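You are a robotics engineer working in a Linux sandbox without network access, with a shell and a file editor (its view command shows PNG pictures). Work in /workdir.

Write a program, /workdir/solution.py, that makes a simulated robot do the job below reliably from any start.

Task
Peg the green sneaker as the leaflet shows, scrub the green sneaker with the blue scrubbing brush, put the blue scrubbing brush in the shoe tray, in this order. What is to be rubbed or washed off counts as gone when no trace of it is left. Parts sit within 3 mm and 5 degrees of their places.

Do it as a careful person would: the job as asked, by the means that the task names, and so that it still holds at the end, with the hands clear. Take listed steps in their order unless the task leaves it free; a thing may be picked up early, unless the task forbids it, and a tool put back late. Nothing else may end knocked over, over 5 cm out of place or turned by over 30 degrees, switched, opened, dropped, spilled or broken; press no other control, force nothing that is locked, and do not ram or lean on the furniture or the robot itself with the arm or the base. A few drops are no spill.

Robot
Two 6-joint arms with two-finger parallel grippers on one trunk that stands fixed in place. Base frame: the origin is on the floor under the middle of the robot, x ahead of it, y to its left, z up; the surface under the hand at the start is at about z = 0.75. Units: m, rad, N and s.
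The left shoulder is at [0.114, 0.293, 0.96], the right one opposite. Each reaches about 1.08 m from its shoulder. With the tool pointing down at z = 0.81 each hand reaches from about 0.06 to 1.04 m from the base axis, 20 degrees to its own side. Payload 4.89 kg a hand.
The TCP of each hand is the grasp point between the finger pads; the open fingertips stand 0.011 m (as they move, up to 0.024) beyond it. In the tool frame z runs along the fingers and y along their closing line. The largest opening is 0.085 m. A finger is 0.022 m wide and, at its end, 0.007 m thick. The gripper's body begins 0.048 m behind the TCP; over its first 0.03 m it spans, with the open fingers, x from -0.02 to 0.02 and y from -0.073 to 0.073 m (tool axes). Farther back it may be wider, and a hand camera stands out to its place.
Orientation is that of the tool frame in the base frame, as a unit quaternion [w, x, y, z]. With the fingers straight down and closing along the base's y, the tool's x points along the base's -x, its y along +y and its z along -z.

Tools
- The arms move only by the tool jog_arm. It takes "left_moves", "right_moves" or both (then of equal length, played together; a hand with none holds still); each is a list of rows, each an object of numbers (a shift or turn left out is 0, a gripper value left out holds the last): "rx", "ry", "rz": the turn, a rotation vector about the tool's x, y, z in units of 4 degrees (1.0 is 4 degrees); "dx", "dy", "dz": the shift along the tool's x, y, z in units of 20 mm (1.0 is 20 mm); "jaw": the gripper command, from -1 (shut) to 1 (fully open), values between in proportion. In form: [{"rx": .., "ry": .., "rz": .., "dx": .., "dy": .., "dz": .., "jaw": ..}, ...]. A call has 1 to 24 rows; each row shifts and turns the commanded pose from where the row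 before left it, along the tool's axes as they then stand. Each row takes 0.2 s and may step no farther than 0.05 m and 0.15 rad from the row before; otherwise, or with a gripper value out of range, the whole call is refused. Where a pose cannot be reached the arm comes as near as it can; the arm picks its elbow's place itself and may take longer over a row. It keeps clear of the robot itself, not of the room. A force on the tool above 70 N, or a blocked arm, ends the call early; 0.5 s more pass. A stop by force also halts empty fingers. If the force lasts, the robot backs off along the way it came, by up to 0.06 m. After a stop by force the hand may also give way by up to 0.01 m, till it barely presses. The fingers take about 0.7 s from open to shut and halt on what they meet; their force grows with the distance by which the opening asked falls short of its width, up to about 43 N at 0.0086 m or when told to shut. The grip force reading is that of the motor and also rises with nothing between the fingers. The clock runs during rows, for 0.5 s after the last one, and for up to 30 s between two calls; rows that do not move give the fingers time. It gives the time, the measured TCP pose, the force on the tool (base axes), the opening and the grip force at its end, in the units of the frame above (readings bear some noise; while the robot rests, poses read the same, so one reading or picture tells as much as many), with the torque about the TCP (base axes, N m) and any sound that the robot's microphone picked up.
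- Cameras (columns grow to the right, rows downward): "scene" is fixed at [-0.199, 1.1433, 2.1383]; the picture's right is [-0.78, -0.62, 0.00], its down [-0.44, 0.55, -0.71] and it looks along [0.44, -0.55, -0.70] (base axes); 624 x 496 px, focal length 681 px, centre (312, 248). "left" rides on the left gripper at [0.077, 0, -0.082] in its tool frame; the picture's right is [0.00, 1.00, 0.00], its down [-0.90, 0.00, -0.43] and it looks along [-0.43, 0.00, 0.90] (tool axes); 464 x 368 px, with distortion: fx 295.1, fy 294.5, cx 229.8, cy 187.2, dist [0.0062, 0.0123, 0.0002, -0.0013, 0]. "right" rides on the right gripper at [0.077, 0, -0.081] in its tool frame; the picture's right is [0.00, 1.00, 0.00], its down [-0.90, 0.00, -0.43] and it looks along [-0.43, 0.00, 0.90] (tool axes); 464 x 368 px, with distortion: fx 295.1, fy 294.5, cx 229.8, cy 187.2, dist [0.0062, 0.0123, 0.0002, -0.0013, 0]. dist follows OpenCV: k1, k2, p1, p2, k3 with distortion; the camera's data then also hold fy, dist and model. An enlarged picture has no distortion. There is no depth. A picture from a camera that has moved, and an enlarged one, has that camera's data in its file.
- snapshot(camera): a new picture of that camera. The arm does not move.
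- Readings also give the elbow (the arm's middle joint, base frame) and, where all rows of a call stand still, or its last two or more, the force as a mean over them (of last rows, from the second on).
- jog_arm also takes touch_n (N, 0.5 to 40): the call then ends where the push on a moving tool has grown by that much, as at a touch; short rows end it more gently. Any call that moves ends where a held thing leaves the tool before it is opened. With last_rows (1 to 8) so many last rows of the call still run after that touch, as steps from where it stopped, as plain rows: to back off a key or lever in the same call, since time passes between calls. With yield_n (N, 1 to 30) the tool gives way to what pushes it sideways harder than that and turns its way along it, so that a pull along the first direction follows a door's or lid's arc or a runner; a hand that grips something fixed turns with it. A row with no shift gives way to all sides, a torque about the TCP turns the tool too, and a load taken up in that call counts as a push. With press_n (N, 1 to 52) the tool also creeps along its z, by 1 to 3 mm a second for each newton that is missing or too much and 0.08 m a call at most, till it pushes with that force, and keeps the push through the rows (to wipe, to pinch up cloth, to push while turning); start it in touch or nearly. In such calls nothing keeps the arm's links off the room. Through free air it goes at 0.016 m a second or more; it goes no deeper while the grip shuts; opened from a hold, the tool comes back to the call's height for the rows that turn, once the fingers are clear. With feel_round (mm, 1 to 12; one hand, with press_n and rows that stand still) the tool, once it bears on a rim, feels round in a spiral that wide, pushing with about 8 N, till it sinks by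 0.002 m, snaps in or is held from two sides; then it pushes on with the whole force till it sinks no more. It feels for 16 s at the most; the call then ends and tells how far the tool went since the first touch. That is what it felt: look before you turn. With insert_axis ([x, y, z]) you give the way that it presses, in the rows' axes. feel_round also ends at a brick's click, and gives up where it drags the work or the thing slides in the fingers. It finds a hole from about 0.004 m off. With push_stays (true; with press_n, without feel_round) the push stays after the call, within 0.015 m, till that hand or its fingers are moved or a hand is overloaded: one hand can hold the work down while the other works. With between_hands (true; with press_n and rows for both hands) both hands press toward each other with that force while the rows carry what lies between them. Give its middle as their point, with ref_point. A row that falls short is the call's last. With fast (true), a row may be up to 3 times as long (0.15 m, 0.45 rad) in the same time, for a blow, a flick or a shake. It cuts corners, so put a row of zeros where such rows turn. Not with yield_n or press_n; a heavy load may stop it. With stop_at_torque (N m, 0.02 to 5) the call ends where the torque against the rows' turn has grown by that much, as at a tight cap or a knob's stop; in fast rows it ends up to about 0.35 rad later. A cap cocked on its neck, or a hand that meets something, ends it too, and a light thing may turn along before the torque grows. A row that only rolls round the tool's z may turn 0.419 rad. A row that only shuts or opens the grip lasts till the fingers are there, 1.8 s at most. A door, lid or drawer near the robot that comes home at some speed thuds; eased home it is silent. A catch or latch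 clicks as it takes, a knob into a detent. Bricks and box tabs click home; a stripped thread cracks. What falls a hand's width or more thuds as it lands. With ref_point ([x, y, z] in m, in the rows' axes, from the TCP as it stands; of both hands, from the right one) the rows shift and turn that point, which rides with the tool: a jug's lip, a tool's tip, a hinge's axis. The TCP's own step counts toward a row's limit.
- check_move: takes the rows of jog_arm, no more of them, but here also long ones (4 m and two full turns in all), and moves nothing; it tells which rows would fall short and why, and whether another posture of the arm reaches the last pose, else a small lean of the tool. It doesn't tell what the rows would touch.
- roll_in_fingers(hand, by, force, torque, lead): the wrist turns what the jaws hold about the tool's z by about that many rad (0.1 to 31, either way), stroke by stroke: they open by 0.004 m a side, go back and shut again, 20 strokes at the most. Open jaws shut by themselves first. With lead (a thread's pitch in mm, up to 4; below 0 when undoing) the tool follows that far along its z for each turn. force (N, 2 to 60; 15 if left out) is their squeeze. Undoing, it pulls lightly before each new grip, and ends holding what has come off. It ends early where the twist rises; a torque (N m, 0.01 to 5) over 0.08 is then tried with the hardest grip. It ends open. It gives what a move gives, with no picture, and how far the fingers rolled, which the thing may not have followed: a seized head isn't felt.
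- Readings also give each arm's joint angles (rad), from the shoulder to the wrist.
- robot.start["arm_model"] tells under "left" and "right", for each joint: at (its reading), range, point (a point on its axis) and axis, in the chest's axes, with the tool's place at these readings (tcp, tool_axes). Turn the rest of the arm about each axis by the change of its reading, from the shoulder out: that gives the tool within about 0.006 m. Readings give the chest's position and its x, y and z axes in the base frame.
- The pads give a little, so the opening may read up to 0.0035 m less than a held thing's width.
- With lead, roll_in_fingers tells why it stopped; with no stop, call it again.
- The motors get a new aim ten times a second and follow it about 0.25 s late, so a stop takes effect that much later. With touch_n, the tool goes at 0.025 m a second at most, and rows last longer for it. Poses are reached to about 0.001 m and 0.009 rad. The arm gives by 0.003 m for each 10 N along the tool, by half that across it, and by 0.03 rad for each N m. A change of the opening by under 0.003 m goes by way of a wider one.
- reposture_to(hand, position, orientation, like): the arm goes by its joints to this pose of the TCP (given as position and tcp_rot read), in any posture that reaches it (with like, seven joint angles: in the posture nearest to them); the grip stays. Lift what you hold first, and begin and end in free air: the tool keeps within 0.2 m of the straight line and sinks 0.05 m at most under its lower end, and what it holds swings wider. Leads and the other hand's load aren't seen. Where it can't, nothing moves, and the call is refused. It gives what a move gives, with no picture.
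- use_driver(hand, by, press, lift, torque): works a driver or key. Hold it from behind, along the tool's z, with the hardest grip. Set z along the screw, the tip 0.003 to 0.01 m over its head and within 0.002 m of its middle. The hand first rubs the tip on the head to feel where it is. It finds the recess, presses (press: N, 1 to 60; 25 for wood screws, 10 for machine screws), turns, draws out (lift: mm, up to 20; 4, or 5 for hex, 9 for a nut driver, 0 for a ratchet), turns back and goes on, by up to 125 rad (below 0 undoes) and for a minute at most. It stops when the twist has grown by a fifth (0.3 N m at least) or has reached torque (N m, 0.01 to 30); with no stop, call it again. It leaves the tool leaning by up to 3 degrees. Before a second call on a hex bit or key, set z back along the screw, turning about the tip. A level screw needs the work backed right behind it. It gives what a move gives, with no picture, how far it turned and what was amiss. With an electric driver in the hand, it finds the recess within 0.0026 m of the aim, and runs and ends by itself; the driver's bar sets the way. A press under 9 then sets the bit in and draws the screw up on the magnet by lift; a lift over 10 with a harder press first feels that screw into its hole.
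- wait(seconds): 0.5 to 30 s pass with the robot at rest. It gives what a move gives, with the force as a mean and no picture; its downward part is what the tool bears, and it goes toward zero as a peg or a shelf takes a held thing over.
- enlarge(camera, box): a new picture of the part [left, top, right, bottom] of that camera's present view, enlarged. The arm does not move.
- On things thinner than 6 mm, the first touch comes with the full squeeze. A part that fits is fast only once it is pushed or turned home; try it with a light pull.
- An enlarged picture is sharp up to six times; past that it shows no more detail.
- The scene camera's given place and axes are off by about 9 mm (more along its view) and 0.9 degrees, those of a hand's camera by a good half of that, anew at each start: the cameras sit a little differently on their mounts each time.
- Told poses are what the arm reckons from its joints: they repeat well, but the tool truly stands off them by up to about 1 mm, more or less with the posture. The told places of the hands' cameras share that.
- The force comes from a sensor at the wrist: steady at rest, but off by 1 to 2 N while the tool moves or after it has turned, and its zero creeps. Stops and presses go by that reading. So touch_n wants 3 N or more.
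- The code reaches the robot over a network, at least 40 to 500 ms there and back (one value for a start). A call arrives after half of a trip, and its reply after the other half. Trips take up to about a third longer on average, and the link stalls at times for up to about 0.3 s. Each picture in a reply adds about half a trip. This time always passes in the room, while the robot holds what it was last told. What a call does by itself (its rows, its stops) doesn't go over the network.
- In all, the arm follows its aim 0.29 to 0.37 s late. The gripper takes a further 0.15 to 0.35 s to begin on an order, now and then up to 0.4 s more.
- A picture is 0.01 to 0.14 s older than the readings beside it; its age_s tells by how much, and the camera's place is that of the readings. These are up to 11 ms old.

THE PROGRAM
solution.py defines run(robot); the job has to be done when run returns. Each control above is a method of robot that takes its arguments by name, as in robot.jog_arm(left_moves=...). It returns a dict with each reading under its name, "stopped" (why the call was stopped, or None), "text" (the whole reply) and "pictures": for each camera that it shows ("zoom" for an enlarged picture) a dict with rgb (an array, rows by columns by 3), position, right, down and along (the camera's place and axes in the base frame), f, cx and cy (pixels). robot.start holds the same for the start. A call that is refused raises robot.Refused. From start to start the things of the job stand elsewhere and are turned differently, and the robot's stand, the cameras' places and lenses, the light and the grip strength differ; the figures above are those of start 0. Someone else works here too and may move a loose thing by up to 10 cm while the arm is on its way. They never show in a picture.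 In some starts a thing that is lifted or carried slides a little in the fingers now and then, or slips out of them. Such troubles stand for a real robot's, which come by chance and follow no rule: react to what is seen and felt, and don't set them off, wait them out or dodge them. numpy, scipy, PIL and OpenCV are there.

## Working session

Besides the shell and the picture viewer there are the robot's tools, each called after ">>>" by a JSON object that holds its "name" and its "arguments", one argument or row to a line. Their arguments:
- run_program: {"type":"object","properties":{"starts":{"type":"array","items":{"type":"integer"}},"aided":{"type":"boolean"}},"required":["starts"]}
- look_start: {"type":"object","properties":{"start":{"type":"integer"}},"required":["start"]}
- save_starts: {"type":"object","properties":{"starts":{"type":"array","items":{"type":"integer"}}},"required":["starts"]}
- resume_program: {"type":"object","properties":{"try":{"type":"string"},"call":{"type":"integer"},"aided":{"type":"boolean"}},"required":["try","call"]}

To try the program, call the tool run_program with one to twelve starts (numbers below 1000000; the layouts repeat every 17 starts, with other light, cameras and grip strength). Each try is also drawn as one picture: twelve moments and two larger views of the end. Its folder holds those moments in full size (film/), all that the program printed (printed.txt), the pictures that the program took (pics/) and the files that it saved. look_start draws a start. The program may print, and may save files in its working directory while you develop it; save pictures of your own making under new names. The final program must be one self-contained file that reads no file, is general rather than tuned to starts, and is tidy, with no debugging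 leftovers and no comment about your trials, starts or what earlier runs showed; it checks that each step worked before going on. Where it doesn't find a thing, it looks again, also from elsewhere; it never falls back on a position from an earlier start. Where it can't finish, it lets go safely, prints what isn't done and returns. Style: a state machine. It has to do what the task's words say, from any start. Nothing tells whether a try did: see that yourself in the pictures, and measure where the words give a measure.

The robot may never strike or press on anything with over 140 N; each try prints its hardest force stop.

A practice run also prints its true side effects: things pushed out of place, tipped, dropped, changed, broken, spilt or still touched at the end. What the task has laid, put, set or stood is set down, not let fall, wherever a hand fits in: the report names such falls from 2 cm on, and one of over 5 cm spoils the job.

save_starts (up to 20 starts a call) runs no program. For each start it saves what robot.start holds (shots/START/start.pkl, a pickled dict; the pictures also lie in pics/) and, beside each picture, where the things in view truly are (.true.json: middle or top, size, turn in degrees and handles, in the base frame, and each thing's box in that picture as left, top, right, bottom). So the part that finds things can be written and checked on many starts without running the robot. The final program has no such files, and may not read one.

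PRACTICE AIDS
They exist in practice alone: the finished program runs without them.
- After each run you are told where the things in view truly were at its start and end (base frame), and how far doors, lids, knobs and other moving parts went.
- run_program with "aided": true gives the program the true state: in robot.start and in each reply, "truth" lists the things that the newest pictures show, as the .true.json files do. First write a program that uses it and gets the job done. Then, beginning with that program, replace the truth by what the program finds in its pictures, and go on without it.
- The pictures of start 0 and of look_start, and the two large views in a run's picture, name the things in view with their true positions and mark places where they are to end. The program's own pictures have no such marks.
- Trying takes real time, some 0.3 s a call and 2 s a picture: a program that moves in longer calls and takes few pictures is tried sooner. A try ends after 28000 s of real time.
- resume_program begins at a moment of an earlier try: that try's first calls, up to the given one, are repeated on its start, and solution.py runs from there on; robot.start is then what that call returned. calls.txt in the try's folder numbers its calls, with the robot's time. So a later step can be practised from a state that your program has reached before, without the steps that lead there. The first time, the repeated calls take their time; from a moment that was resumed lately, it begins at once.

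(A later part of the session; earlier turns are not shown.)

```bash
cd /workdir/dev; grep -c leant ../runs/061*/log.txt | tr '\n' ' '; echo; for r in ../runs/061*; do echo "$(basename $r) $(grep SUDS $r/log.txt | sed 's/.*SUDS//; s/(.*in cradle//' | tr '\n' '|' | cut -c1-330)"; done; ./st 061_start137 | fold -w 200; W=150 ./lg 061_start137 173 235 | grep "fit BRUSH\|STATE\|SETB\|jog r" | head -60
```

```text
../runs/061_start135/log.txt:0 ../runs/061_start136/log.txt:0 ../runs/061_start137/log.txt:0 ../runs/061_start138/log.txt:0 ../runs/061_start139/log.txt:0 ../runs/061_start140/log.txt:0 ../runs/061_start141/log.txt:0 ../runs/061_start142/log.txt:0 ../runs/061_start143/log.txt:0 ../runs/061_start144/log.txt:0 ../runs/061_start145/log.txt:0 ../runs/061_start146/log.txt:0 
061_start135  {'forefoot': 0.379, 'side': 0.355, 'heel': 0.514, 'groove': 0.584, 'collar': 0.34}  [-2.3 -2.9 21.9 -0.5  0.2 -0.1]|
061_start136  {'forefoot': 0.726, 'side': 0.222, 'heel': 0.297, 'groove': 0.381, 'collar': 0.235}  [-0.9 -2.9 22.1 -0.4  0.2 -0.7]|
061_start137  {'forefoot': 0.478, 'side': 0.361, 'heel': 0.494, 'groove': 0.506, 'collar': 0.402}  [ 0.5 -2.7 22.2 -0.3  0.3 -0.6]|
061_start138  {'forefoot': 0.286, 'side': 0.198, 'heel': 0.316, 'groove': 0.387, 'collar': 0.284}  [-1.1 -3.3 22.  -0.4  0.2 -0.5]|
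061_start139  {'forefoot': 0.504, 'side': 0.193, 'heel': 0.464, 'groove': 0.558, 'collar': 0.316}  [-0.8 -4.3 21.4 -0.3  0.2 -0.6]|
061_start140  {'forefoot': 0.269, 'side': 5.835, 'heel': 0.437, 'groove': 0.477, 'collar': 0.35}  [ 0.2 -5.1 22.4 -0.4  0.1 -1.1]| {'forefoot': 0.487, 'side': 0.289, 'heel': 0.42, 'groove': 0.56, 'collar': 0.251}  [ 0.  -5.2 22.2 -0.5  0.1 -1.1]|
061_start141  {'forefoot': 0.887, 'side': 0.259, 'heel': 0.337, 'groove': 0.436, 'collar': 0.268}  [-1.5 -3.9 21.8 -0.5  0.1 -0.6]|
061_start142  {'forefoot': 0.554, 'side': 0.155, 'heel': 0.336, 'groove': 0.432, 'collar': 0.253}  [-0.5 -3.  21.9 -0.3  0.1 -0.8]|
061_start143  {'forefoot': 0.458, 'side': 0.241, 'heel': 0.454, 'groove': 0.453, 'collar': 0.326}  [-1.2 -2.1 21.6 -0.3  0.1 -1.2]|
061_start144  {'forefoot': 0.477, 'side': 0.29, 'heel': 0.434, 'groove': 0.554, 'collar': 0.242}  [-2.  -3.  22.4 -0.3  0.1 -0.7]|
061_start145  {'forefoot': 0.367, 'side': 0.267, 'heel': 0.466, 'groove': 0.568, 'collar': 0.258}  [ 0.2 -4.1 22.  -0.5  0.2 -0.2]|
061_start146  {'forefoot': 0.778, 'side': 0.284, 'heel': 0.326, 'groove': 0.377, 'collar': 0.249}  [-0.3 -3.4 21.5 -0.3  0.1 -0.8]|
0:survey 17:check_bars 19:take_bar 28:set_bar 37:check_bars 39:take_bar 51:take_bar 60:set_bar 68:check_bars 70:check_sneaker 72:take_sneaker 78:lay_sneaker 92:check_sneaker 94:check_pegs 96:take_peg 
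108:set_peg 119:check_pegs 121:take_peg 133:set_peg 144:check_pegs 146:take_peg 158:set_peg 169:check_pegs 171:take_brush [178  SETBACK the thing is no longer where it was seen] 181:take_brush [188  S
ETBACK the thing is no longer where it was seen] 191:take_brush [198  SETBACK the thing is no longer where it was seen] 201:take_brush 201:retrieve_brush 215:hand_over 228:scrub 296:inspect 308:stow 3
16:check_tray 318:check_sneaker 320:check_pegs t=594.0
 174 307.4 jog r 5 [ 575.1 -419.8 1097.1] F [0.3,-0.4,-0.3] M [0.04,0.07,0.0] gap 0.0851 0.2 
 175 307.4 fit BRUSH_UP (568.2 -403.7 749.9 | yaw -122.8 tilt 0.0) q 0.93 d [ 2.4 -0.5 -0.1 -0. 0. 0.2]
 175 307.4 fit BRUSH_UP (527.6 -465.7 749.9 | yaw 56.8 tilt 0.0) q 0.55 d [-5. 0.8 -0.1 0. -0. -0.2]
 175 307.4 fit BRUSH_UP (523.3 -474.2 750.0 | yaw 57.7 tilt 0.0) q 0.55 d [15.5 -2.2 -0. 0. 0. 0.7]
 176 309.5 jog r 1 0.22352941176470598 [ 575.1 -419.7 1097.1] F [-0.3,-0.5,0.0] M [0.08,-0.05,-0.02] gap 0.0522 0.0 
 177 312.4 jog r 10 [ 562.9 -411.8 885.4] F [-4.4,-0.6,-1.7] M [0.11,-0.63,-0.01] gap 0.0525 0.1 
 178 312.4 fit BRUSH_UP (570.3 -399.1 749.5 | yaw -122.7 tilt 0.0) q 0.57 d [-5. -0.7 -0.3 0. 0. 0.2]
 178 312.4 SETBACK the thing is no longer where it was seen
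 179 313.9 jog r 1 [ 563.1 -412. 885.3] F [-4.7,-0.2,-1.2] M [0.05,-0.65,-0.01] gap 0.0522 0.1 
 181 316.4 jog r 3 [ 562.8 -412.3 925.2] F [-4.4,0.3,-1.6] M [-0.01,-0.62,-0.02] gap 0.0525 0.0 
 181 316.4 STATE take_brush
 184 320.9 jog r 9 [ 572.8 -403.6 1097. ] F [0.1,-0.6,-0.5] M [0.09,0.04,-0.01] gap 0.0525 0.0 
 185 320.9 fit BRUSH_UP (567.9 -403.8 749.9 | yaw -122.8 tilt 0.0) q 0.93 d [ 0.3 -0.2 -0.1 -0. 0. 0.1]
 185 320.9 fit BRUSH_UP (567.9 -403.8 749.9 | yaw -122.8 tilt 0.0) q 0.93 d [ 0.3 -0.2 -0.1 -0. 0. 3.2]
 185 320.9 fit BRUSH_UP (528.3 -464.9 750.0 | yaw 57.0 tilt 0.0) q 0.55 d [-1.5 0.3 -0. 0. -0. -3. ]
 185 320.9 fit BRUSH_UP (521.0 -478.4 750.1 | yaw 58.1 tilt 0.0) q 0.53 d [35.7 -1.1 0.1 0. 0. -1.9]
 186 322.6 jog r 1 0.22352941176470598 [ 572.8 -403.6 1096.9] F [0.1,-0.4,-0.3] M [0.05,0.04,0.0] gap 0.0525 0.0 
 187 325.5 jog r 10 [ 562.9 -412.6 884.9] F [-4.5,-0.5,-0.9] M [0.08,-0.66,-0.02] gap 0.0522 0.1 
 188 325.5 fit BRUSH_UP (570.2 -399.5 749.5 | yaw -122.7 tilt 0.0) q 0.61 d [-4.9 -0.5 -0.4 0. 0. 0.1]
 188 325.5 SETBACK the thing is no longer where it was seen
 189 327.0 jog r 1 [ 562.8 -412.6 884.8] F [-4.2,0.2,-1.7] M [-0.01,-0.59,0.0] gap 0.0522 0.2 
 191 329.5 jog r 3 [ 562.8 -412.5 925.2] F [-4.3,-0.2,-1.8] M [0.04,-0.6,-0.03] gap 0.0525 0.0 
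 191 329.5 STATE take_brush
 194 333.8 jog r 9 [ 572.6 -404.6 1096.8] F [-0.1,-0.5,-0.8] M [0.06,0.0,-0.01] gap 0.0525 0.1 
 195 333.8 fit BRUSH_UP (567.9 -404.0 749.9 | yaw -122.8 tilt 0.0) q 0.93 d [ 0.2 0.1 -0.1 -0. 0. -0.1]
 195 333.8 fit BRUSH_UP (567.9 -404.0 749.9 | yaw -122.8 tilt 0.0) q 0.93 d [ 0.2 0.1 -0.1 -0. 0. 3.2]
 195 333.8 fit BRUSH_UP (528.0 -465.4 750.0 | yaw 57.0 tilt 0.0) q 0.55 d [-1.9 0. -0. 0. -0. -3. ]
 195 333.8 fit BRUSH_UP (520.4 -479.3 750.1 | yaw 58.1 tilt 0.0) q 0.54 d [34.8 -1.3 0.1 0. 0. -1.9]
 196 335.5 jog r 1 0.22352941176470598 [ 572.6 -404.6 1096.9] F [0.2,-0.7,-0.7] M [0.06,0.03,-0.02] gap 0.0525 0.2 
 197 338.4 jog r 10 [ 563. -411.9 884.8] F [-4.0,-0.1,-2.1] M [0.03,-0.56,-0.02] gap 0.0525 0.0 
 198 338.4 fit BRUSH_UP (570.2 -399.3 749.5 | yaw -122.7 tilt 0.0) q 0.58 d [-5.2 -0.7 -0.4 0. 0. 0.1]
 198 338.4 SETBACK the thing is no longer where it was seen
 199 339.8 jog r 1 [ 563. -412. 884.9] F [-4.1,0.0,-1.9] M [0.02,-0.59,0.02] gap 0.0525 0.1 
 201 342.4 jog r 3 [ 562.8 -412. 924.8] F [-4.6,-0.5,-2.2] M [0.1,-0.66,-0.03] gap 0.0525 0.0 
 201 342.4 STATE take_brush
 201 342.4 STATE retrieve_brush
 202 345.1 jog r 9 [ 430.1 -559.5 1079.9] F [0.9,-0.1,0.1] M [0.02,0.14,0.0] gap 0.0525 0.1 
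 208 355.9 fit BRUSH_UP (567.2 -400.1 752.4 | yaw -122.9 tilt 15.2) q 0.80 d [ 0.2 1.3 -2.7 9.2 1.2 0.1]
 208 355.9 fit BRUSH_UP (567.2 -400.1 752.4 | yaw -122.9 tilt 15.2) q 0.80 d [ 0.4 1.7 -3.9 9.8 0.7 0. ]
 208 355.9 fit BRUSH_UP (567.2 -400.1 752.4 | yaw -122.9 tilt 15.3) q 0.80 d [-0. 1. -1.5 8.5 1.7 0.1]
 208 355.9 fit BRUSH_DOWN (571.1 -403.5 737.9 | yaw -123.3 tilt 19.3) q 0.77 d [ 3.3 3.4 -16.5 5.7 -2.3 0. ]
 208 355.9 fit BRUSH_DOWN (571.1 -403.5 737.9 | yaw -123.3 tilt 19.3) q 0.77 d [ 3.7 3.7 -17.5 6.1 -2.6 0. ]
 208 355.9 fit BRUSH_DOWN (571.1 -403.5 738.0 | yaw -123.3 tilt 19.3) q 0.76 d [ 5.4 6.6 -21. 9.4 -3.6 -0. ]
 208 355.9 fit BRUSH_DOWN (571.1 -403.5 738.0 | yaw -123.3 tilt 19.3) q 0.77 d [ 4.2 4.4 -18.6 6.9 -3. 0. ]
 208 355.9 fit BRUSH_DOWN (531.0 -469.7 736.8 | yaw 58.1 tilt 23.3) q 0.53 d [-26.2 -12.9 -22.1 -18.8 11.6 -0.6]
 211 361.8 jog r 1 0.22352941176470598 [ 430.1 -559.8 1080.2] F [0.0,-0.3,0.1] M [0.03,0.0,-0.01] gap 0.0525 0.0 
 212 364.3 jog r 8 [ 561.8 -407.8 950.2] F [-4.6,0.1,-1.7] M [0.02,-0.65,-0.01] gap 0.0522 0.0 
 213 370.0 jog r 24 {'touch_n': 5} [ 561.6 -408.7 833.4] F [0.1,-0.3,0.2] M [0.06,0.02,0.0] gap 0.0522 0.0 
 214 373.3 jog r 12 {'touch_n': 5} [ 561.9 -408.5 774.4] F [-0.2,0.3,0.1] M [-0.07,-0.05,0.0] gap 0.0522 0.1 
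 215 374.9 jog r 1 -1.0 [ 561.9 -408.5 774.5] F [0.1,0.0,0.1] M [-0.06,-0.02,0.01] gap 0.0226 24.3 
 215 374.9 STATE hand_over
 216 376.4 jog r 3 [ 561.8 -408.5 814.1] F [-0.1,-0.1,-1.0] M [-0.02,0.0,-0.02] gap 0.0226 24.7 
 217 380.3 jog r 15 [ 565.6 -329.2 949.3] F [4.1,-0.3,0.4] M [-0.01,0.6,0.01] gap 0.0226 25.4 
 218 384.7 jog r 17 [ 566.1 -330. 1069.5] F [0.9,-2.7,-4.9] M [0.54,-0.03,0.1] gap 0.0226 24.6 
 221 390.7 fit BRUSH_DOWN (576.9 -335.6 1068.5 | yaw 178.9 tilt 69.5) q 0.81 d [-1. 0.6 -0.7 -0.5 -1.1 -0. ]
 221 390.7 fit BRUSH_DOWN (578.0 -337.9 1067.7 | yaw 179.5 tilt 69.9) q 0.83 d [-7.4 0.7 0. -0.2 11.6 -0.2]
 221 390.7 fit BRUSH_DOWN (576.3 -334.5 1068.9 | yaw 178.8 tilt 69.3) q 0.77 d [ 4.8 0.6 -1.2 -0.8 -13.3 0. ]
 221 390.7 fit BRUSH_DOWN (577.2 -335.9 1068.4 | yaw 178.9 tilt 69.5) q 0.81 d [10.8 0.6 -1. -0.5 -1. -0.1]
 221 390.7 fit BRUSH_DOWN (578.4 -338.2 1067.6 | yaw 179.4 tilt 69.9) q 0.83 d [ 4.1 0.7 -0.2 -0.2 11.5 -0.2]
 221 390.7 fit BRUSH_DOWN (577.8 -334.1 1069.0 | yaw -174.2 tilt 69.9) q 0.54 d [15.2 0.6 -1.1 -0.3 -5.7 -0.1]
```

```bash
cd /workdir/dev; cat dm.py; python dm.py 061
```

```text
"""dm.py PREFIX.. : each run's last inspection against the median of clean runs"""
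exec(open('om.py').read().split("if __name__")[0])
import warnings; warnings.simplefilter('ignore')
def insp(run):
    fs=sorted(glob.glob('/workdir/runs/%s/state*.pkl'%run)); ns=[int(f[-8:-4]) for f in fs if pickle.load(open(f,'rb'))[0]=='inspect']
    return ns
def ratio(run,n):
    c='/tmp/r_%s_%d.npy'%(run,n)
    if not os.path.exists(c):
        ms=maps(run,n,n+13)[:4]; out=[]
        for m in ms:
            a=m[2].copy(); blue=(a[...,2]>1.15*a[...,0])&(a[...,2]>1.04*a[...,1]); a[cv2.dilate(blue.astype(np.uint8),np.ones((9,9)))>0]=np.nan
            out.append(np.log(a[...,2]/a[...,1]))
        np.save(c,np.array(out,np.float32))
    return np.load(c)
def nblur(a,s):
    w=np.isfinite(a).astype(np.float32); return np.where(w>0,cv2.GaussianBlur(np.nan_to_num(a),(0,0),s)/(cv2.GaussianBlur(w,(0,0),s)+1e-6),np.nan)
if not os.path.exists('clean_ref.npy'):
    runs=[os.path.basename(d) for d in sorted(glob.glob('/workdir/runs/03[89]*'))]
    np.save('clean_ref.npy',np.nanmedian([ratio(r,insp(r)[-1]) for r in runs],0))
REF=np.load('clean_ref.npy')
poly=np.array([(-138,-53),(60,-54),(100,-49),(132,-41),(130,-27),(110,-21),(70,-18),(40,-8),(10,3),(-25,22),(-40,58),(-100,52),(-132,38)])
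MASK=np.zeros(xs.shape,np.uint8); cv2.fillPoly(MASK,[np.c_[(poly[:,0]+146)*3,(62-poly[:,1])*3].astype(np.int32)],1)
def diff(run,n):
    D=[]
    for a,b in zip(ratio(run,n),REF):
        a,b=nblur(a,1.3),nblur(b,1.3); ok=np.isfinite(a+b)&(MASK>0)
        gy,gx=np.gradient(b); X=np.dstack([np.ones_like(b),b,gx,gy,xs,ys,cv2.Laplacian(b.astype(np.float32),cv2.CV_32F)]); ok&=np.isfinite(X.sum(2))
        if ok.sum()<500: continue
        c=np.linalg.lstsq(X[ok],a[ok],rcond=None)[0]; r=a-X@c
        D.append(np.where(ok,r/(1+(np.hypot(gx,gy)/0.012)**2)**0.5,np.nan))
    return np.nanmin(D,0)
ims=[]
for p in sys.argv[1:]:
  for d in sorted(glob.glob('/workdir/runs/%s*'%p)):
    run=os.path.basename(d)
    for n in insp(run)[-1:]:
        try: r=diff(run,n)
        except Exception as e: print(run,e); continue
        i=np.unravel_index(np.nanargmax(r),r.shape); print(run,n,'max %.3f at (%.0f,%.0f)'%(r[i],xs[i],ys[i]),'px>0.03:',(r>0.03).sum())
        im=cv2.applyColorMap(np.clip((np.nan_to_num(r,nan=-1)+0.015)/0.06*255,0,255).astype(np.uint8),cv2.COLORMAP_TURBO)[:360,10:850,::-1].copy()
        im=cv2.resize(im,None,fx=0.72,fy=0.72,interpolation=cv2.INTER_AREA); cv2.putText(im,run,(400,20),0,0.55,(255,255,255)); ims.append(im)
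mont(ims,3)
061_start135 278 max 0.293 at (-51,50) px>0.03: 2406
061_start136 261 max 0.098 at (-48,55) px>0.03: 321
061_start137 296 max 0.222 at (-43,41) px>0.03: 406
061_start138 265 max 0.206 at (-31,36) px>0.03: 128
061_start139 261 max 0.111 at (-48,55) px>0.03: 88
061_start140 287 max 0.291 at (-48,53) px>0.03: 683
061_start141 264 max 0.193 at (-19,16) px>0.03: 253
061_start142 344 max 0.157 at (-38,49) px>0.03: 243
061_start143 261 max 0.281 at (-48,43) px>0.03: 1115
061_start144 260 max 0.207 at (-54,57) px>0.03: 518
061_start145 266 max 0.196 at (14,-5) px>0.03: 506
061_start146 290 max 0.221 at (-30,35) px>0.03: 190
```

View /tmp/m.png

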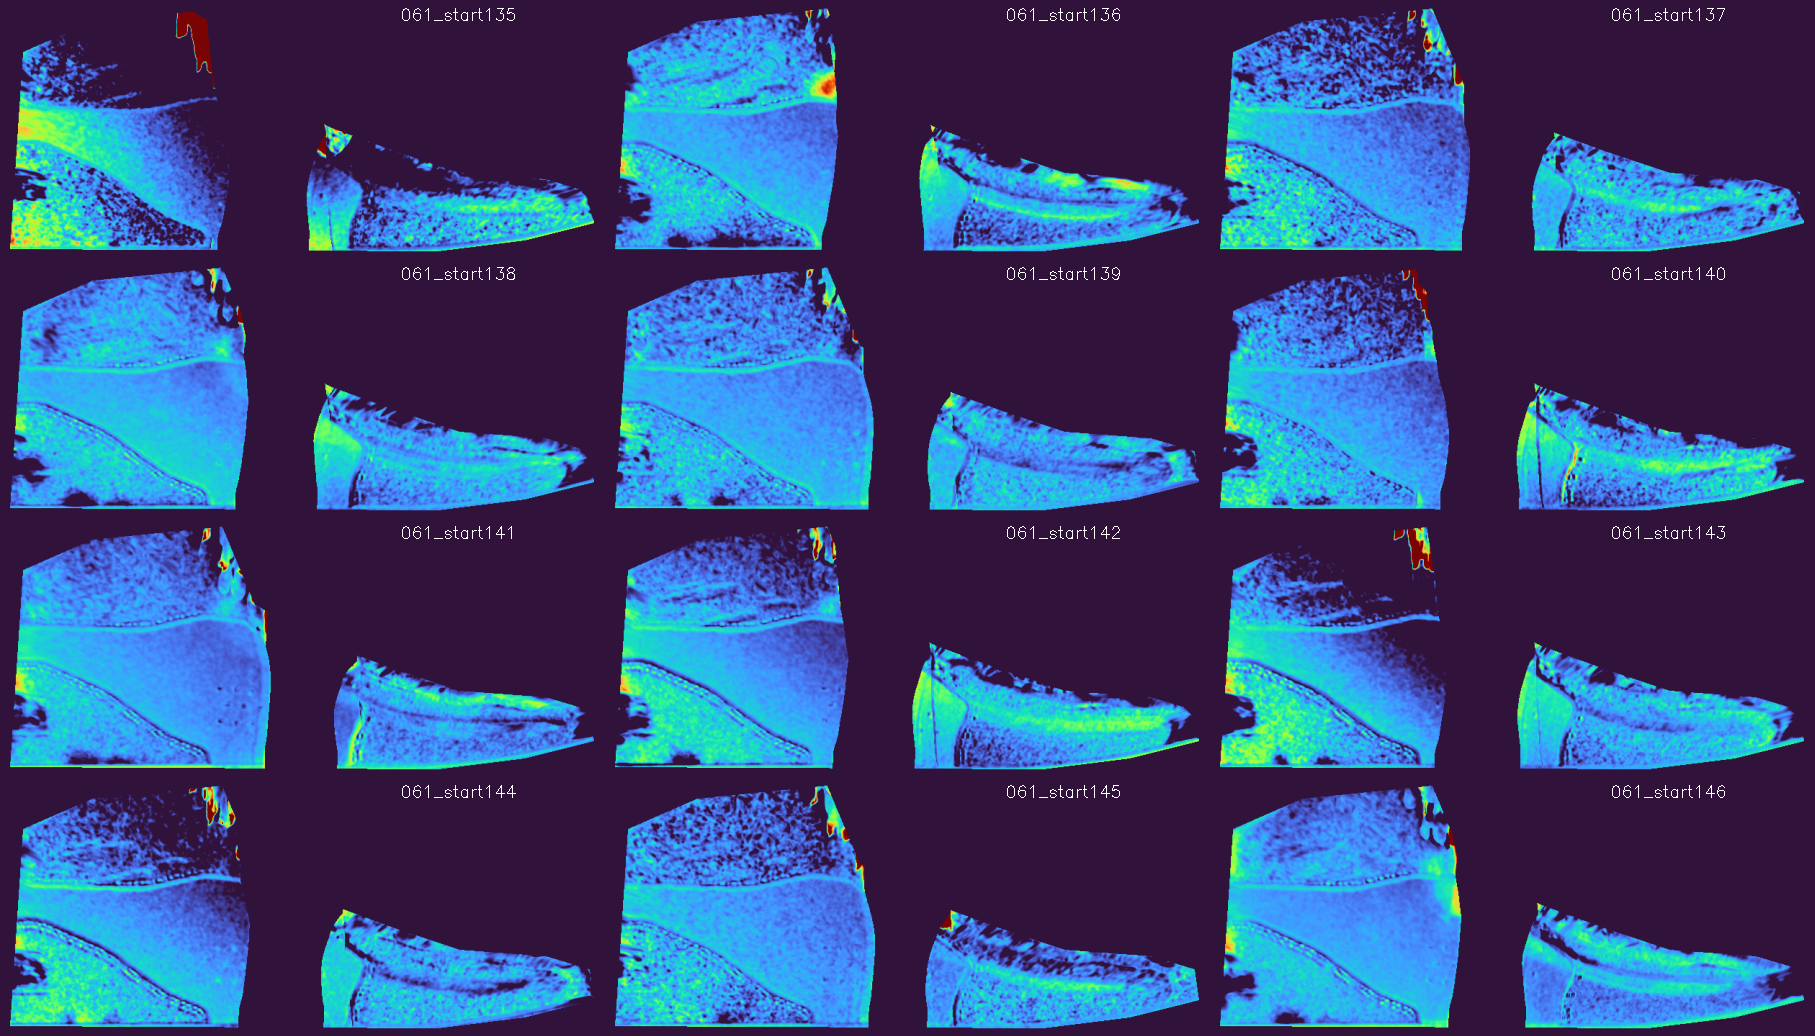

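```bash
cd /workdir/dev; wc -l src/*.py; cat src/a_head.py src/b_shapes.py
```

```text
  103 src/a_head.py
  145 src/b_shapes.py
  252 src/c_vision.py
  198 src/d_hand.py
  673 src/e_job.py
 1371 total
"""Peg the green sneaker in its cradle, scrub it, and lay the brush in the shoe tray.

Lengths are in millimetres and angles in degrees; a pose is a 4 x 4 matrix in the base frame.
Things are found by fitting their outlines to the pictures of the two hand cameras.
"""
import contextlib
import itertools
from collections import Counter, namedtuple

import cv2
import numpy as np
from numpy.linalg import inv, norm
from scipy.optimize import least_squares
from scipy.spatial.transform import Rotation

TABLE = 750.0


# ---------------------------------------------------------------- poses

def frame(rotation, position):
    pose = np.eye(4)
    pose[:3, :3], pose[:3, 3] = rotation, position
    return pose


def shift(x=0.0, y=0.0, z=0.0):
    return frame(np.eye(3), (x, y, z))


def twist(step):
    """The pose of a shift step[:3] and a rotation vector step[3:]."""
    return frame(Rotation.from_rotvec(step[3:], degrees=True).as_matrix(), step[:3])


def untwist(pose):
    return np.r_[pose[:3, 3], Rotation.from_matrix(pose[:3, :3]).as_rotvec(degrees=True)]


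def turn(x=0.0, y=0.0, z=0.0):
    return twist(np.array([0, 0, 0, x, y, z], float))


def down(heading=0.0, lean=0.0, roll=0.0):
    """Fingers down and closing across the heading; a lean brings the wrist back."""
    return turn(z=heading) @ turn(x=roll) @ turn(y=180 - lean)


def spot(pose):
    return shift(*pose[:3, 3])


def level(pose, z):
    return shift(*pose[:2, 3], z) @ turn(z=yaw_of(pose))


def unrolled(pose, height):
    """The pose of a rod, whose axis lies at a height over its origin, with its roll taken out."""
    pitch = -np.degrees(np.arcsin(pose[2, 0]))
    return spot(pose @ shift(z=height)) @ turn(z=yaw_of(pose)) @ turn(y=pitch) @ shift(z=-height)


def yaw_of(pose):
    return np.degrees(np.arctan2(pose[1, 0], pose[0, 0]))


def tilt_of(pose):
    return np.degrees(np.arccos(np.clip(pose[2, 2], -1, 1)))


def wrap(angle, middle=0.0, period=360.0):
    return (angle - middle + period / 2) % period + middle - period / 2


def apply(pose, points):
    return np.asarray(points, float) @ pose[:3, :3].T + pose[:3, 3]


def apart(a, b):
    """The level distance between two poses."""
    return norm(a[:2, 3] - b[:2, 3])


def close_to(a, b, distance, angle, period=360.0):
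    return apart(a, b) < distance and abs(wrap(yaw_of(a) - yaw_of(b), 0, period)) < angle


def resample(path, step):
    """The rows of a path, with more between them wherever they lie over a step apart."""
    path = np.asarray(path, float)
    pieces = [np.linspace(a, b, int(norm(b - a) / step) + 1, endpoint=False) for a, b in zip(path, path[1:])]
    return np.concatenate([*pieces, path[-1:]])


def box(x, y, z):
    return np.array(list(itertools.product(x, y, z)), float)


def ring(x, y, z, radius, count=16):
    angle = np.linspace(0, 2 * np.pi, count + 1)
    return np.c_[x + radius * np.cos(angle), y + radius * np.sin(angle), np.full(count + 1, z)]


# ---------------------------------------------------------------- what the things look like

# A tint weighs the square roots of red, green and blue so that an edge of the thing reads about 1.
GREEN, RED, BLUE = (-8, 8, 0), (5, -5, 0), (-4, 0, 4)
YELLOW, PALE_BLUE = (1.5, 3, -4.5), (-2, 0, 5)
LIGHT, DARK = (2, 2, 2), (-2.5, -1.5, -0.5)

# lines: edges on the surface, with the tint on their left as seen from above;
# bodies: convex parts whose outline shows; probes: pairs of points, the first richer in the tint;
# base: the height at which it lies; cell, yaws: the search's grid; step: the edges' sampling;
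# need: the share of edges that must be found; plain: points of one colour; slack: how far a fit may
# leave its start, as shifts and turns in the thing's axes; tilt: the most by which it may lie askew.
# A thing's origin is under its middle.
Shape = namedtuple("Shape", "lines bodies probes base cell yaws step need plain slack tilt",
                   defaults=[None, (30, 30, 1, 0.3, 0.3, 15), 50])


def dot_probes(x, y, z, radius, tint):
    return [((x, y, z), tuple(point), tint) for point in ring(x, y, z, radius, 4)[:4]]


def side_probes(lines, margin, step):
    probes = []
    for line, tint in lines:
        path = resample(line, step)
        for a, b in zip(path, path[1:]):
            middle = np.r_[(a + b)[:2] / 2, 10 * np.round((a + b)[2] / 20)]
            left = np.cross((0, 0, 1), b - a) * margin / norm((b - a)[:2])
            probes.append((middle + left, middle - left, tint))
    return probes


def rectangle(length, width, z):
    return box((-length / 2, length / 2), (-width / 2, width / 2), (z,))[[0, 1, 3, 2, 0]]


def rim_lines(length, width, z):
    """The straight parts of a tray's outer edge."""
    x, y = length / 2, width / 2
    return [(np.array(line) * (side, side, 1), LIGHT) for side in (1, -1)
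            for line in ([(18 - x, -y, z), (x - 18, -y, z)], [(x, 18 - y, z), (x, y - 18, z)])]


# The cradle: x runs from heel to toe, y away from the fence.
SOCKETS = {"heel": (-163.0, -22.8), "toe": (163.7, -55.0), "lace": (4.4, 44.8)}
SOCKET_TOP = 23.0
CRADLE_RIM = (390.3, 230.7, 22.3)
FENCE = box((-133.7, 133.7), (-99.7, -90.5), (4.5, 59))
CRADLE = Shape(
    lines=rim_lines(*CRADLE_RIM) + [(ring(x, y, SOCKET_TOP, 5.8), DARK) for x, y in SOCKETS.values()] * 2,
    bodies=[(FENCE, BLUE)],
    probes=[((x, -96, 55), (x, -96 + side, 55), BLUE) for x in (-125, -60, 60, 125) for side in (-45, 45)]
    + [((x, -96, 55), (1.3 * x, -96, 55), BLUE) for x in (-128, 128, -122, 122)]
    + side_probes(rim_lines(390, 230, 20), 7, 70),
    base=TABLE, cell=4, yaws=np.arange(-180, 180, 3), step=4, need=0.52)

# A bar lies along x and has a hole near each end.
BAR_BODY = box((-83, 83), (-15, 15), (0, 18))
BAR = Shape(
    lines=[(ring(x, 0, 18.4, 3.5), DARK) for x in (-55, 55)] * 4,
    bodies=[(BAR_BODY, DARK)],
    probes=[probe for x in (-55, 55) for probe in dot_probes(x, 0, 18, 9, DARK)] * 2
    + [((x, 0, 18), (x, side, 18), DARK) for x in (-70, -20, 20, 70) for side in (-24, 24)],
    base=TABLE + 4, cell=1.5, yaws=np.arange(0, 180, 2), step=6, need=0.6,
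    plain=box((-75, -68, *range(-42, 43, 7), 68, 75), (-9, 0, 9), (18,)),
    slack=(30, 30, 4, 0.3, 0.3, 15))
BAR_ON_EDGE = Shape(
    lines=[], bodies=[(box((-83, 83), (-9, 9), (0, 30)), DARK)],
    probes=[((x, 0, 30), (x, side, 30), DARK) for x in range(-72, 73, 36) for side in (-26, 26)]
    + [((x, 0, 30), (1.3 * x, 0, 30), DARK) for x in (-76, 76)] * 2,
    base=TABLE + 4, cell=2.5, yaws=np.arange(0, 180, 3), step=4, need=0.75,
    plain=box(range(-66, 67, 6), (0,), (30,)))

# A peg's frame is at its shoulder, over the pin.
PEG_BODY = np.concatenate([ring(0, 0, z, radius, 24) for z, radius in ((1, 10.8), (67.5, 10.8), (70.5, 9))])
PEG = Shape(
    lines=[], bodies=[(PEG_BODY, YELLOW)],
    probes=[((0, 0, z), tuple(point), YELLOW) for z in (5, 35, 65) for point in ring(0, 0, z, 22, 4)[:4]]
    + [((0, 0, 65), (0, 0, 110), YELLOW), ((0, 0, 5), (0, 0, -45), YELLOW)] * 2,
    base=TABLE + 26, cell=3, yaws=[0], step=3, need=0.85, tilt=30)

PEG_LYING_DOWN = shift(35, 0, 11) @ turn(y=-90)   # its pin points along x
LYING_PEG = Shape(
    lines=[], bodies=[(apply(PEG_LYING_DOWN, PEG_BODY), np.divide(YELLOW, 2))],
    probes=[((x, 0, 20), (x, side, 20), YELLOW) for x in (-25, 0, 25) for side in (-19, 19)]
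    + [((x, 0, 20), (1.6 * x, 0, 20), YELLOW) for x in (-28, 28)],
    base=TABLE + 2, cell=3, yaws=np.arange(0, 180, 10), step=3, need=0.7)

# The sneaker lies on its side: x runs to the toe, y from the sole to the collar.
SNEAKER_LINES = [
    ([(129.3, -62.7, 88), (119.3, -65.3, 95), (104.3, -68.7, 102), (79.3, -72.9, 107.5), (50, -75.3, 109),
      (19, -75.3, 104), (-21, -75.3, 92), (-61, -75.3, 84), (-101, -75.3, 80), (-121, -75.3, 74.5),
      (-136, -75.3, 66)], RED),
    ([(-139, -52, 61), (-121, -52.3, 72), (-101, -52.2, 77), (-51, -52.1, 83)], GREEN),
    ([(-54.7, -45.5, 84.5), (-88.2, -20.7, 82), (-100.7, -13.9, 80.5), (-120.7, -4.9, 73.5),
      (-136.7, -2.8, 61.5)], GREEN),
    ([(-136, 12, 58), (-121, 12.5, 71), (-101, 10.6, 79), (-75.7, 10.9, 84), (-45.7, 17.5, 85),
      (-28.7, 13.6, 83.5), (-0.7, -3.6, 89), (17.6, -16.2, 95.5), (25.2, -25.5, 99.5), (21.4, -49.5, 101)], GREEN),
    ([(25, -52.5, 102), (59, -52.4, 106), (84.3, -48.9, 103.5), (104.3, -45.8, 98.5), (119.3, -42.4, 91)], GREEN),
    ([(-61.8, 77.5, 89), (-63.2, 68.9, 89.5), (-85.9, 62, 87.5), (-106.1, 52.4, 80.5)], GREEN)]
SNEAKER_OUTLINE = [(x, y, 65) for x, y in ((-146, -78), (-139, 57), (-45, 82), (-22, 73), (-22, 45), (35, 7),
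                                           (142, -32), (148, -60), (70, -82), (-146, -78))]
SNEAKER = Shape(
    lines=SNEAKER_LINES, bodies=[],
    probes=side_probes(SNEAKER_LINES[1:], 7, 35)
    + [((x, y, 80), (-40, -8, 80), GREEN) for x, y in ((-50, 35), (-55, 60), (-75, 50))],
    base=TABLE + 4, cell=3, yaws=np.arange(-180, 180, 3), step=3, need=0.55)
# Lines over its panels, clear of the scuffs, on which suds show; each with a line of the same colour
# that they don't reach, and by how much the two may differ when the panel is clean.
BARE_GREEN, BARE_CREAM = [(-74, 32, 86), (-58, 50, 89)], [(-105, 0, 79), (-80, 2, 84)]
PANELS = {
    "forefoot": ([(29, -36, 102), (60, -41, 104), (90, -40, 100), (26, -47, 102), (55, -48, 105), (80, -46, 103),
                  (105, -42, 97), (126, -36, 86), (126, -30, 84), (119, -25, 86), (70, -24, 98), (38, -19, 98)],
                 BARE_GREEN, 0.06),
    "side": ([(-66, -22, 86), (-52, -15, 88), (-49, -2, 88), (-38, -1, 89)], BARE_CREAM, 0.012),
    "heel": ([(-100, -46, 78), (-120, -46, 73), (-134, -47, 65), (-115, -41, 75), (-76, -41, 83), (-92, -31, 81),
              (-120, -30, 74), (-135, -30, 65), (-134, -21, 66), (-105, -23, 79)], BARE_GREEN, 0.06),
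    "groove": ([(-54, -49.5, 83), (-100, -49.5, 77), (-120, -49.5, 72), (-132, -49, 65)], BARE_GREEN, 0.06),
    "collar": ([(-104, 16, 78), (-118, 16, 73), (-128, 17, 65), (-127, 31, 66), (-112, 43, 77), (-84, 42, 86),
                (-84, 36, 86), (-112, 36, 77), (-122, 28, 71), (-115, 20, 75), (-82, 23, 84)], BARE_GREEN, 0.06)}

# The brush lies with its bristles up or down; x runs from the head to the tail.
BRUSH_SIDE = np.array([(-117.5, 0, 8), (-113, 12, 8), (-99, 22, 7), (-79, 24.5, 5), (-60, 20.3, 4), (-45, 11.3, 5),
                       (-20, 8.3, 6), (10, 9.6, 6), (40, 11, 6), (90, 7.6, 6), (112.5, 7.5, 6), (118, 0, 7)])
BRUSH_HEAD = -79.0
FLIP = shift(z=30) @ turn(x=180)


def brush_shape(side, tint, need):
    lines = [(side[::-1], tint), (side * (1, -1, 1), tint)]
    height = 10 * round(side[6, 2] / 10)
    probes = [((x, 0, height), (x, y, height), BLUE) for x in (-25, 15, 55) for y in (-20, 20)]
    return Shape(lines=lines, bodies=[], probes=probes + side_probes(lines, 6, 35),
                 base=TABLE, cell=3, yaws=np.arange(-180, 180, 3), step=3, need=need, tilt=24)


BRUSH_UP = brush_shape(BRUSH_SIDE, PALE_BLUE, 0.68)
BRUSH_DOWN = brush_shape(np.c_[BRUSH_SIDE[:, :2], (29, 28, 27, 25, 23) + (24,) * 7], (-6, 0, 6), 0.6)

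TRAY_RIM = (341, 211, 12.5)
TRAY = Shape(
    lines=rim_lines(*TRAY_RIM), bodies=[], probes=side_probes(rim_lines(*TRAY_RIM), 8, 45),
    base=TABLE, cell=4, yaws=np.arange(0, 180, 3), step=6, need=0.55)
```

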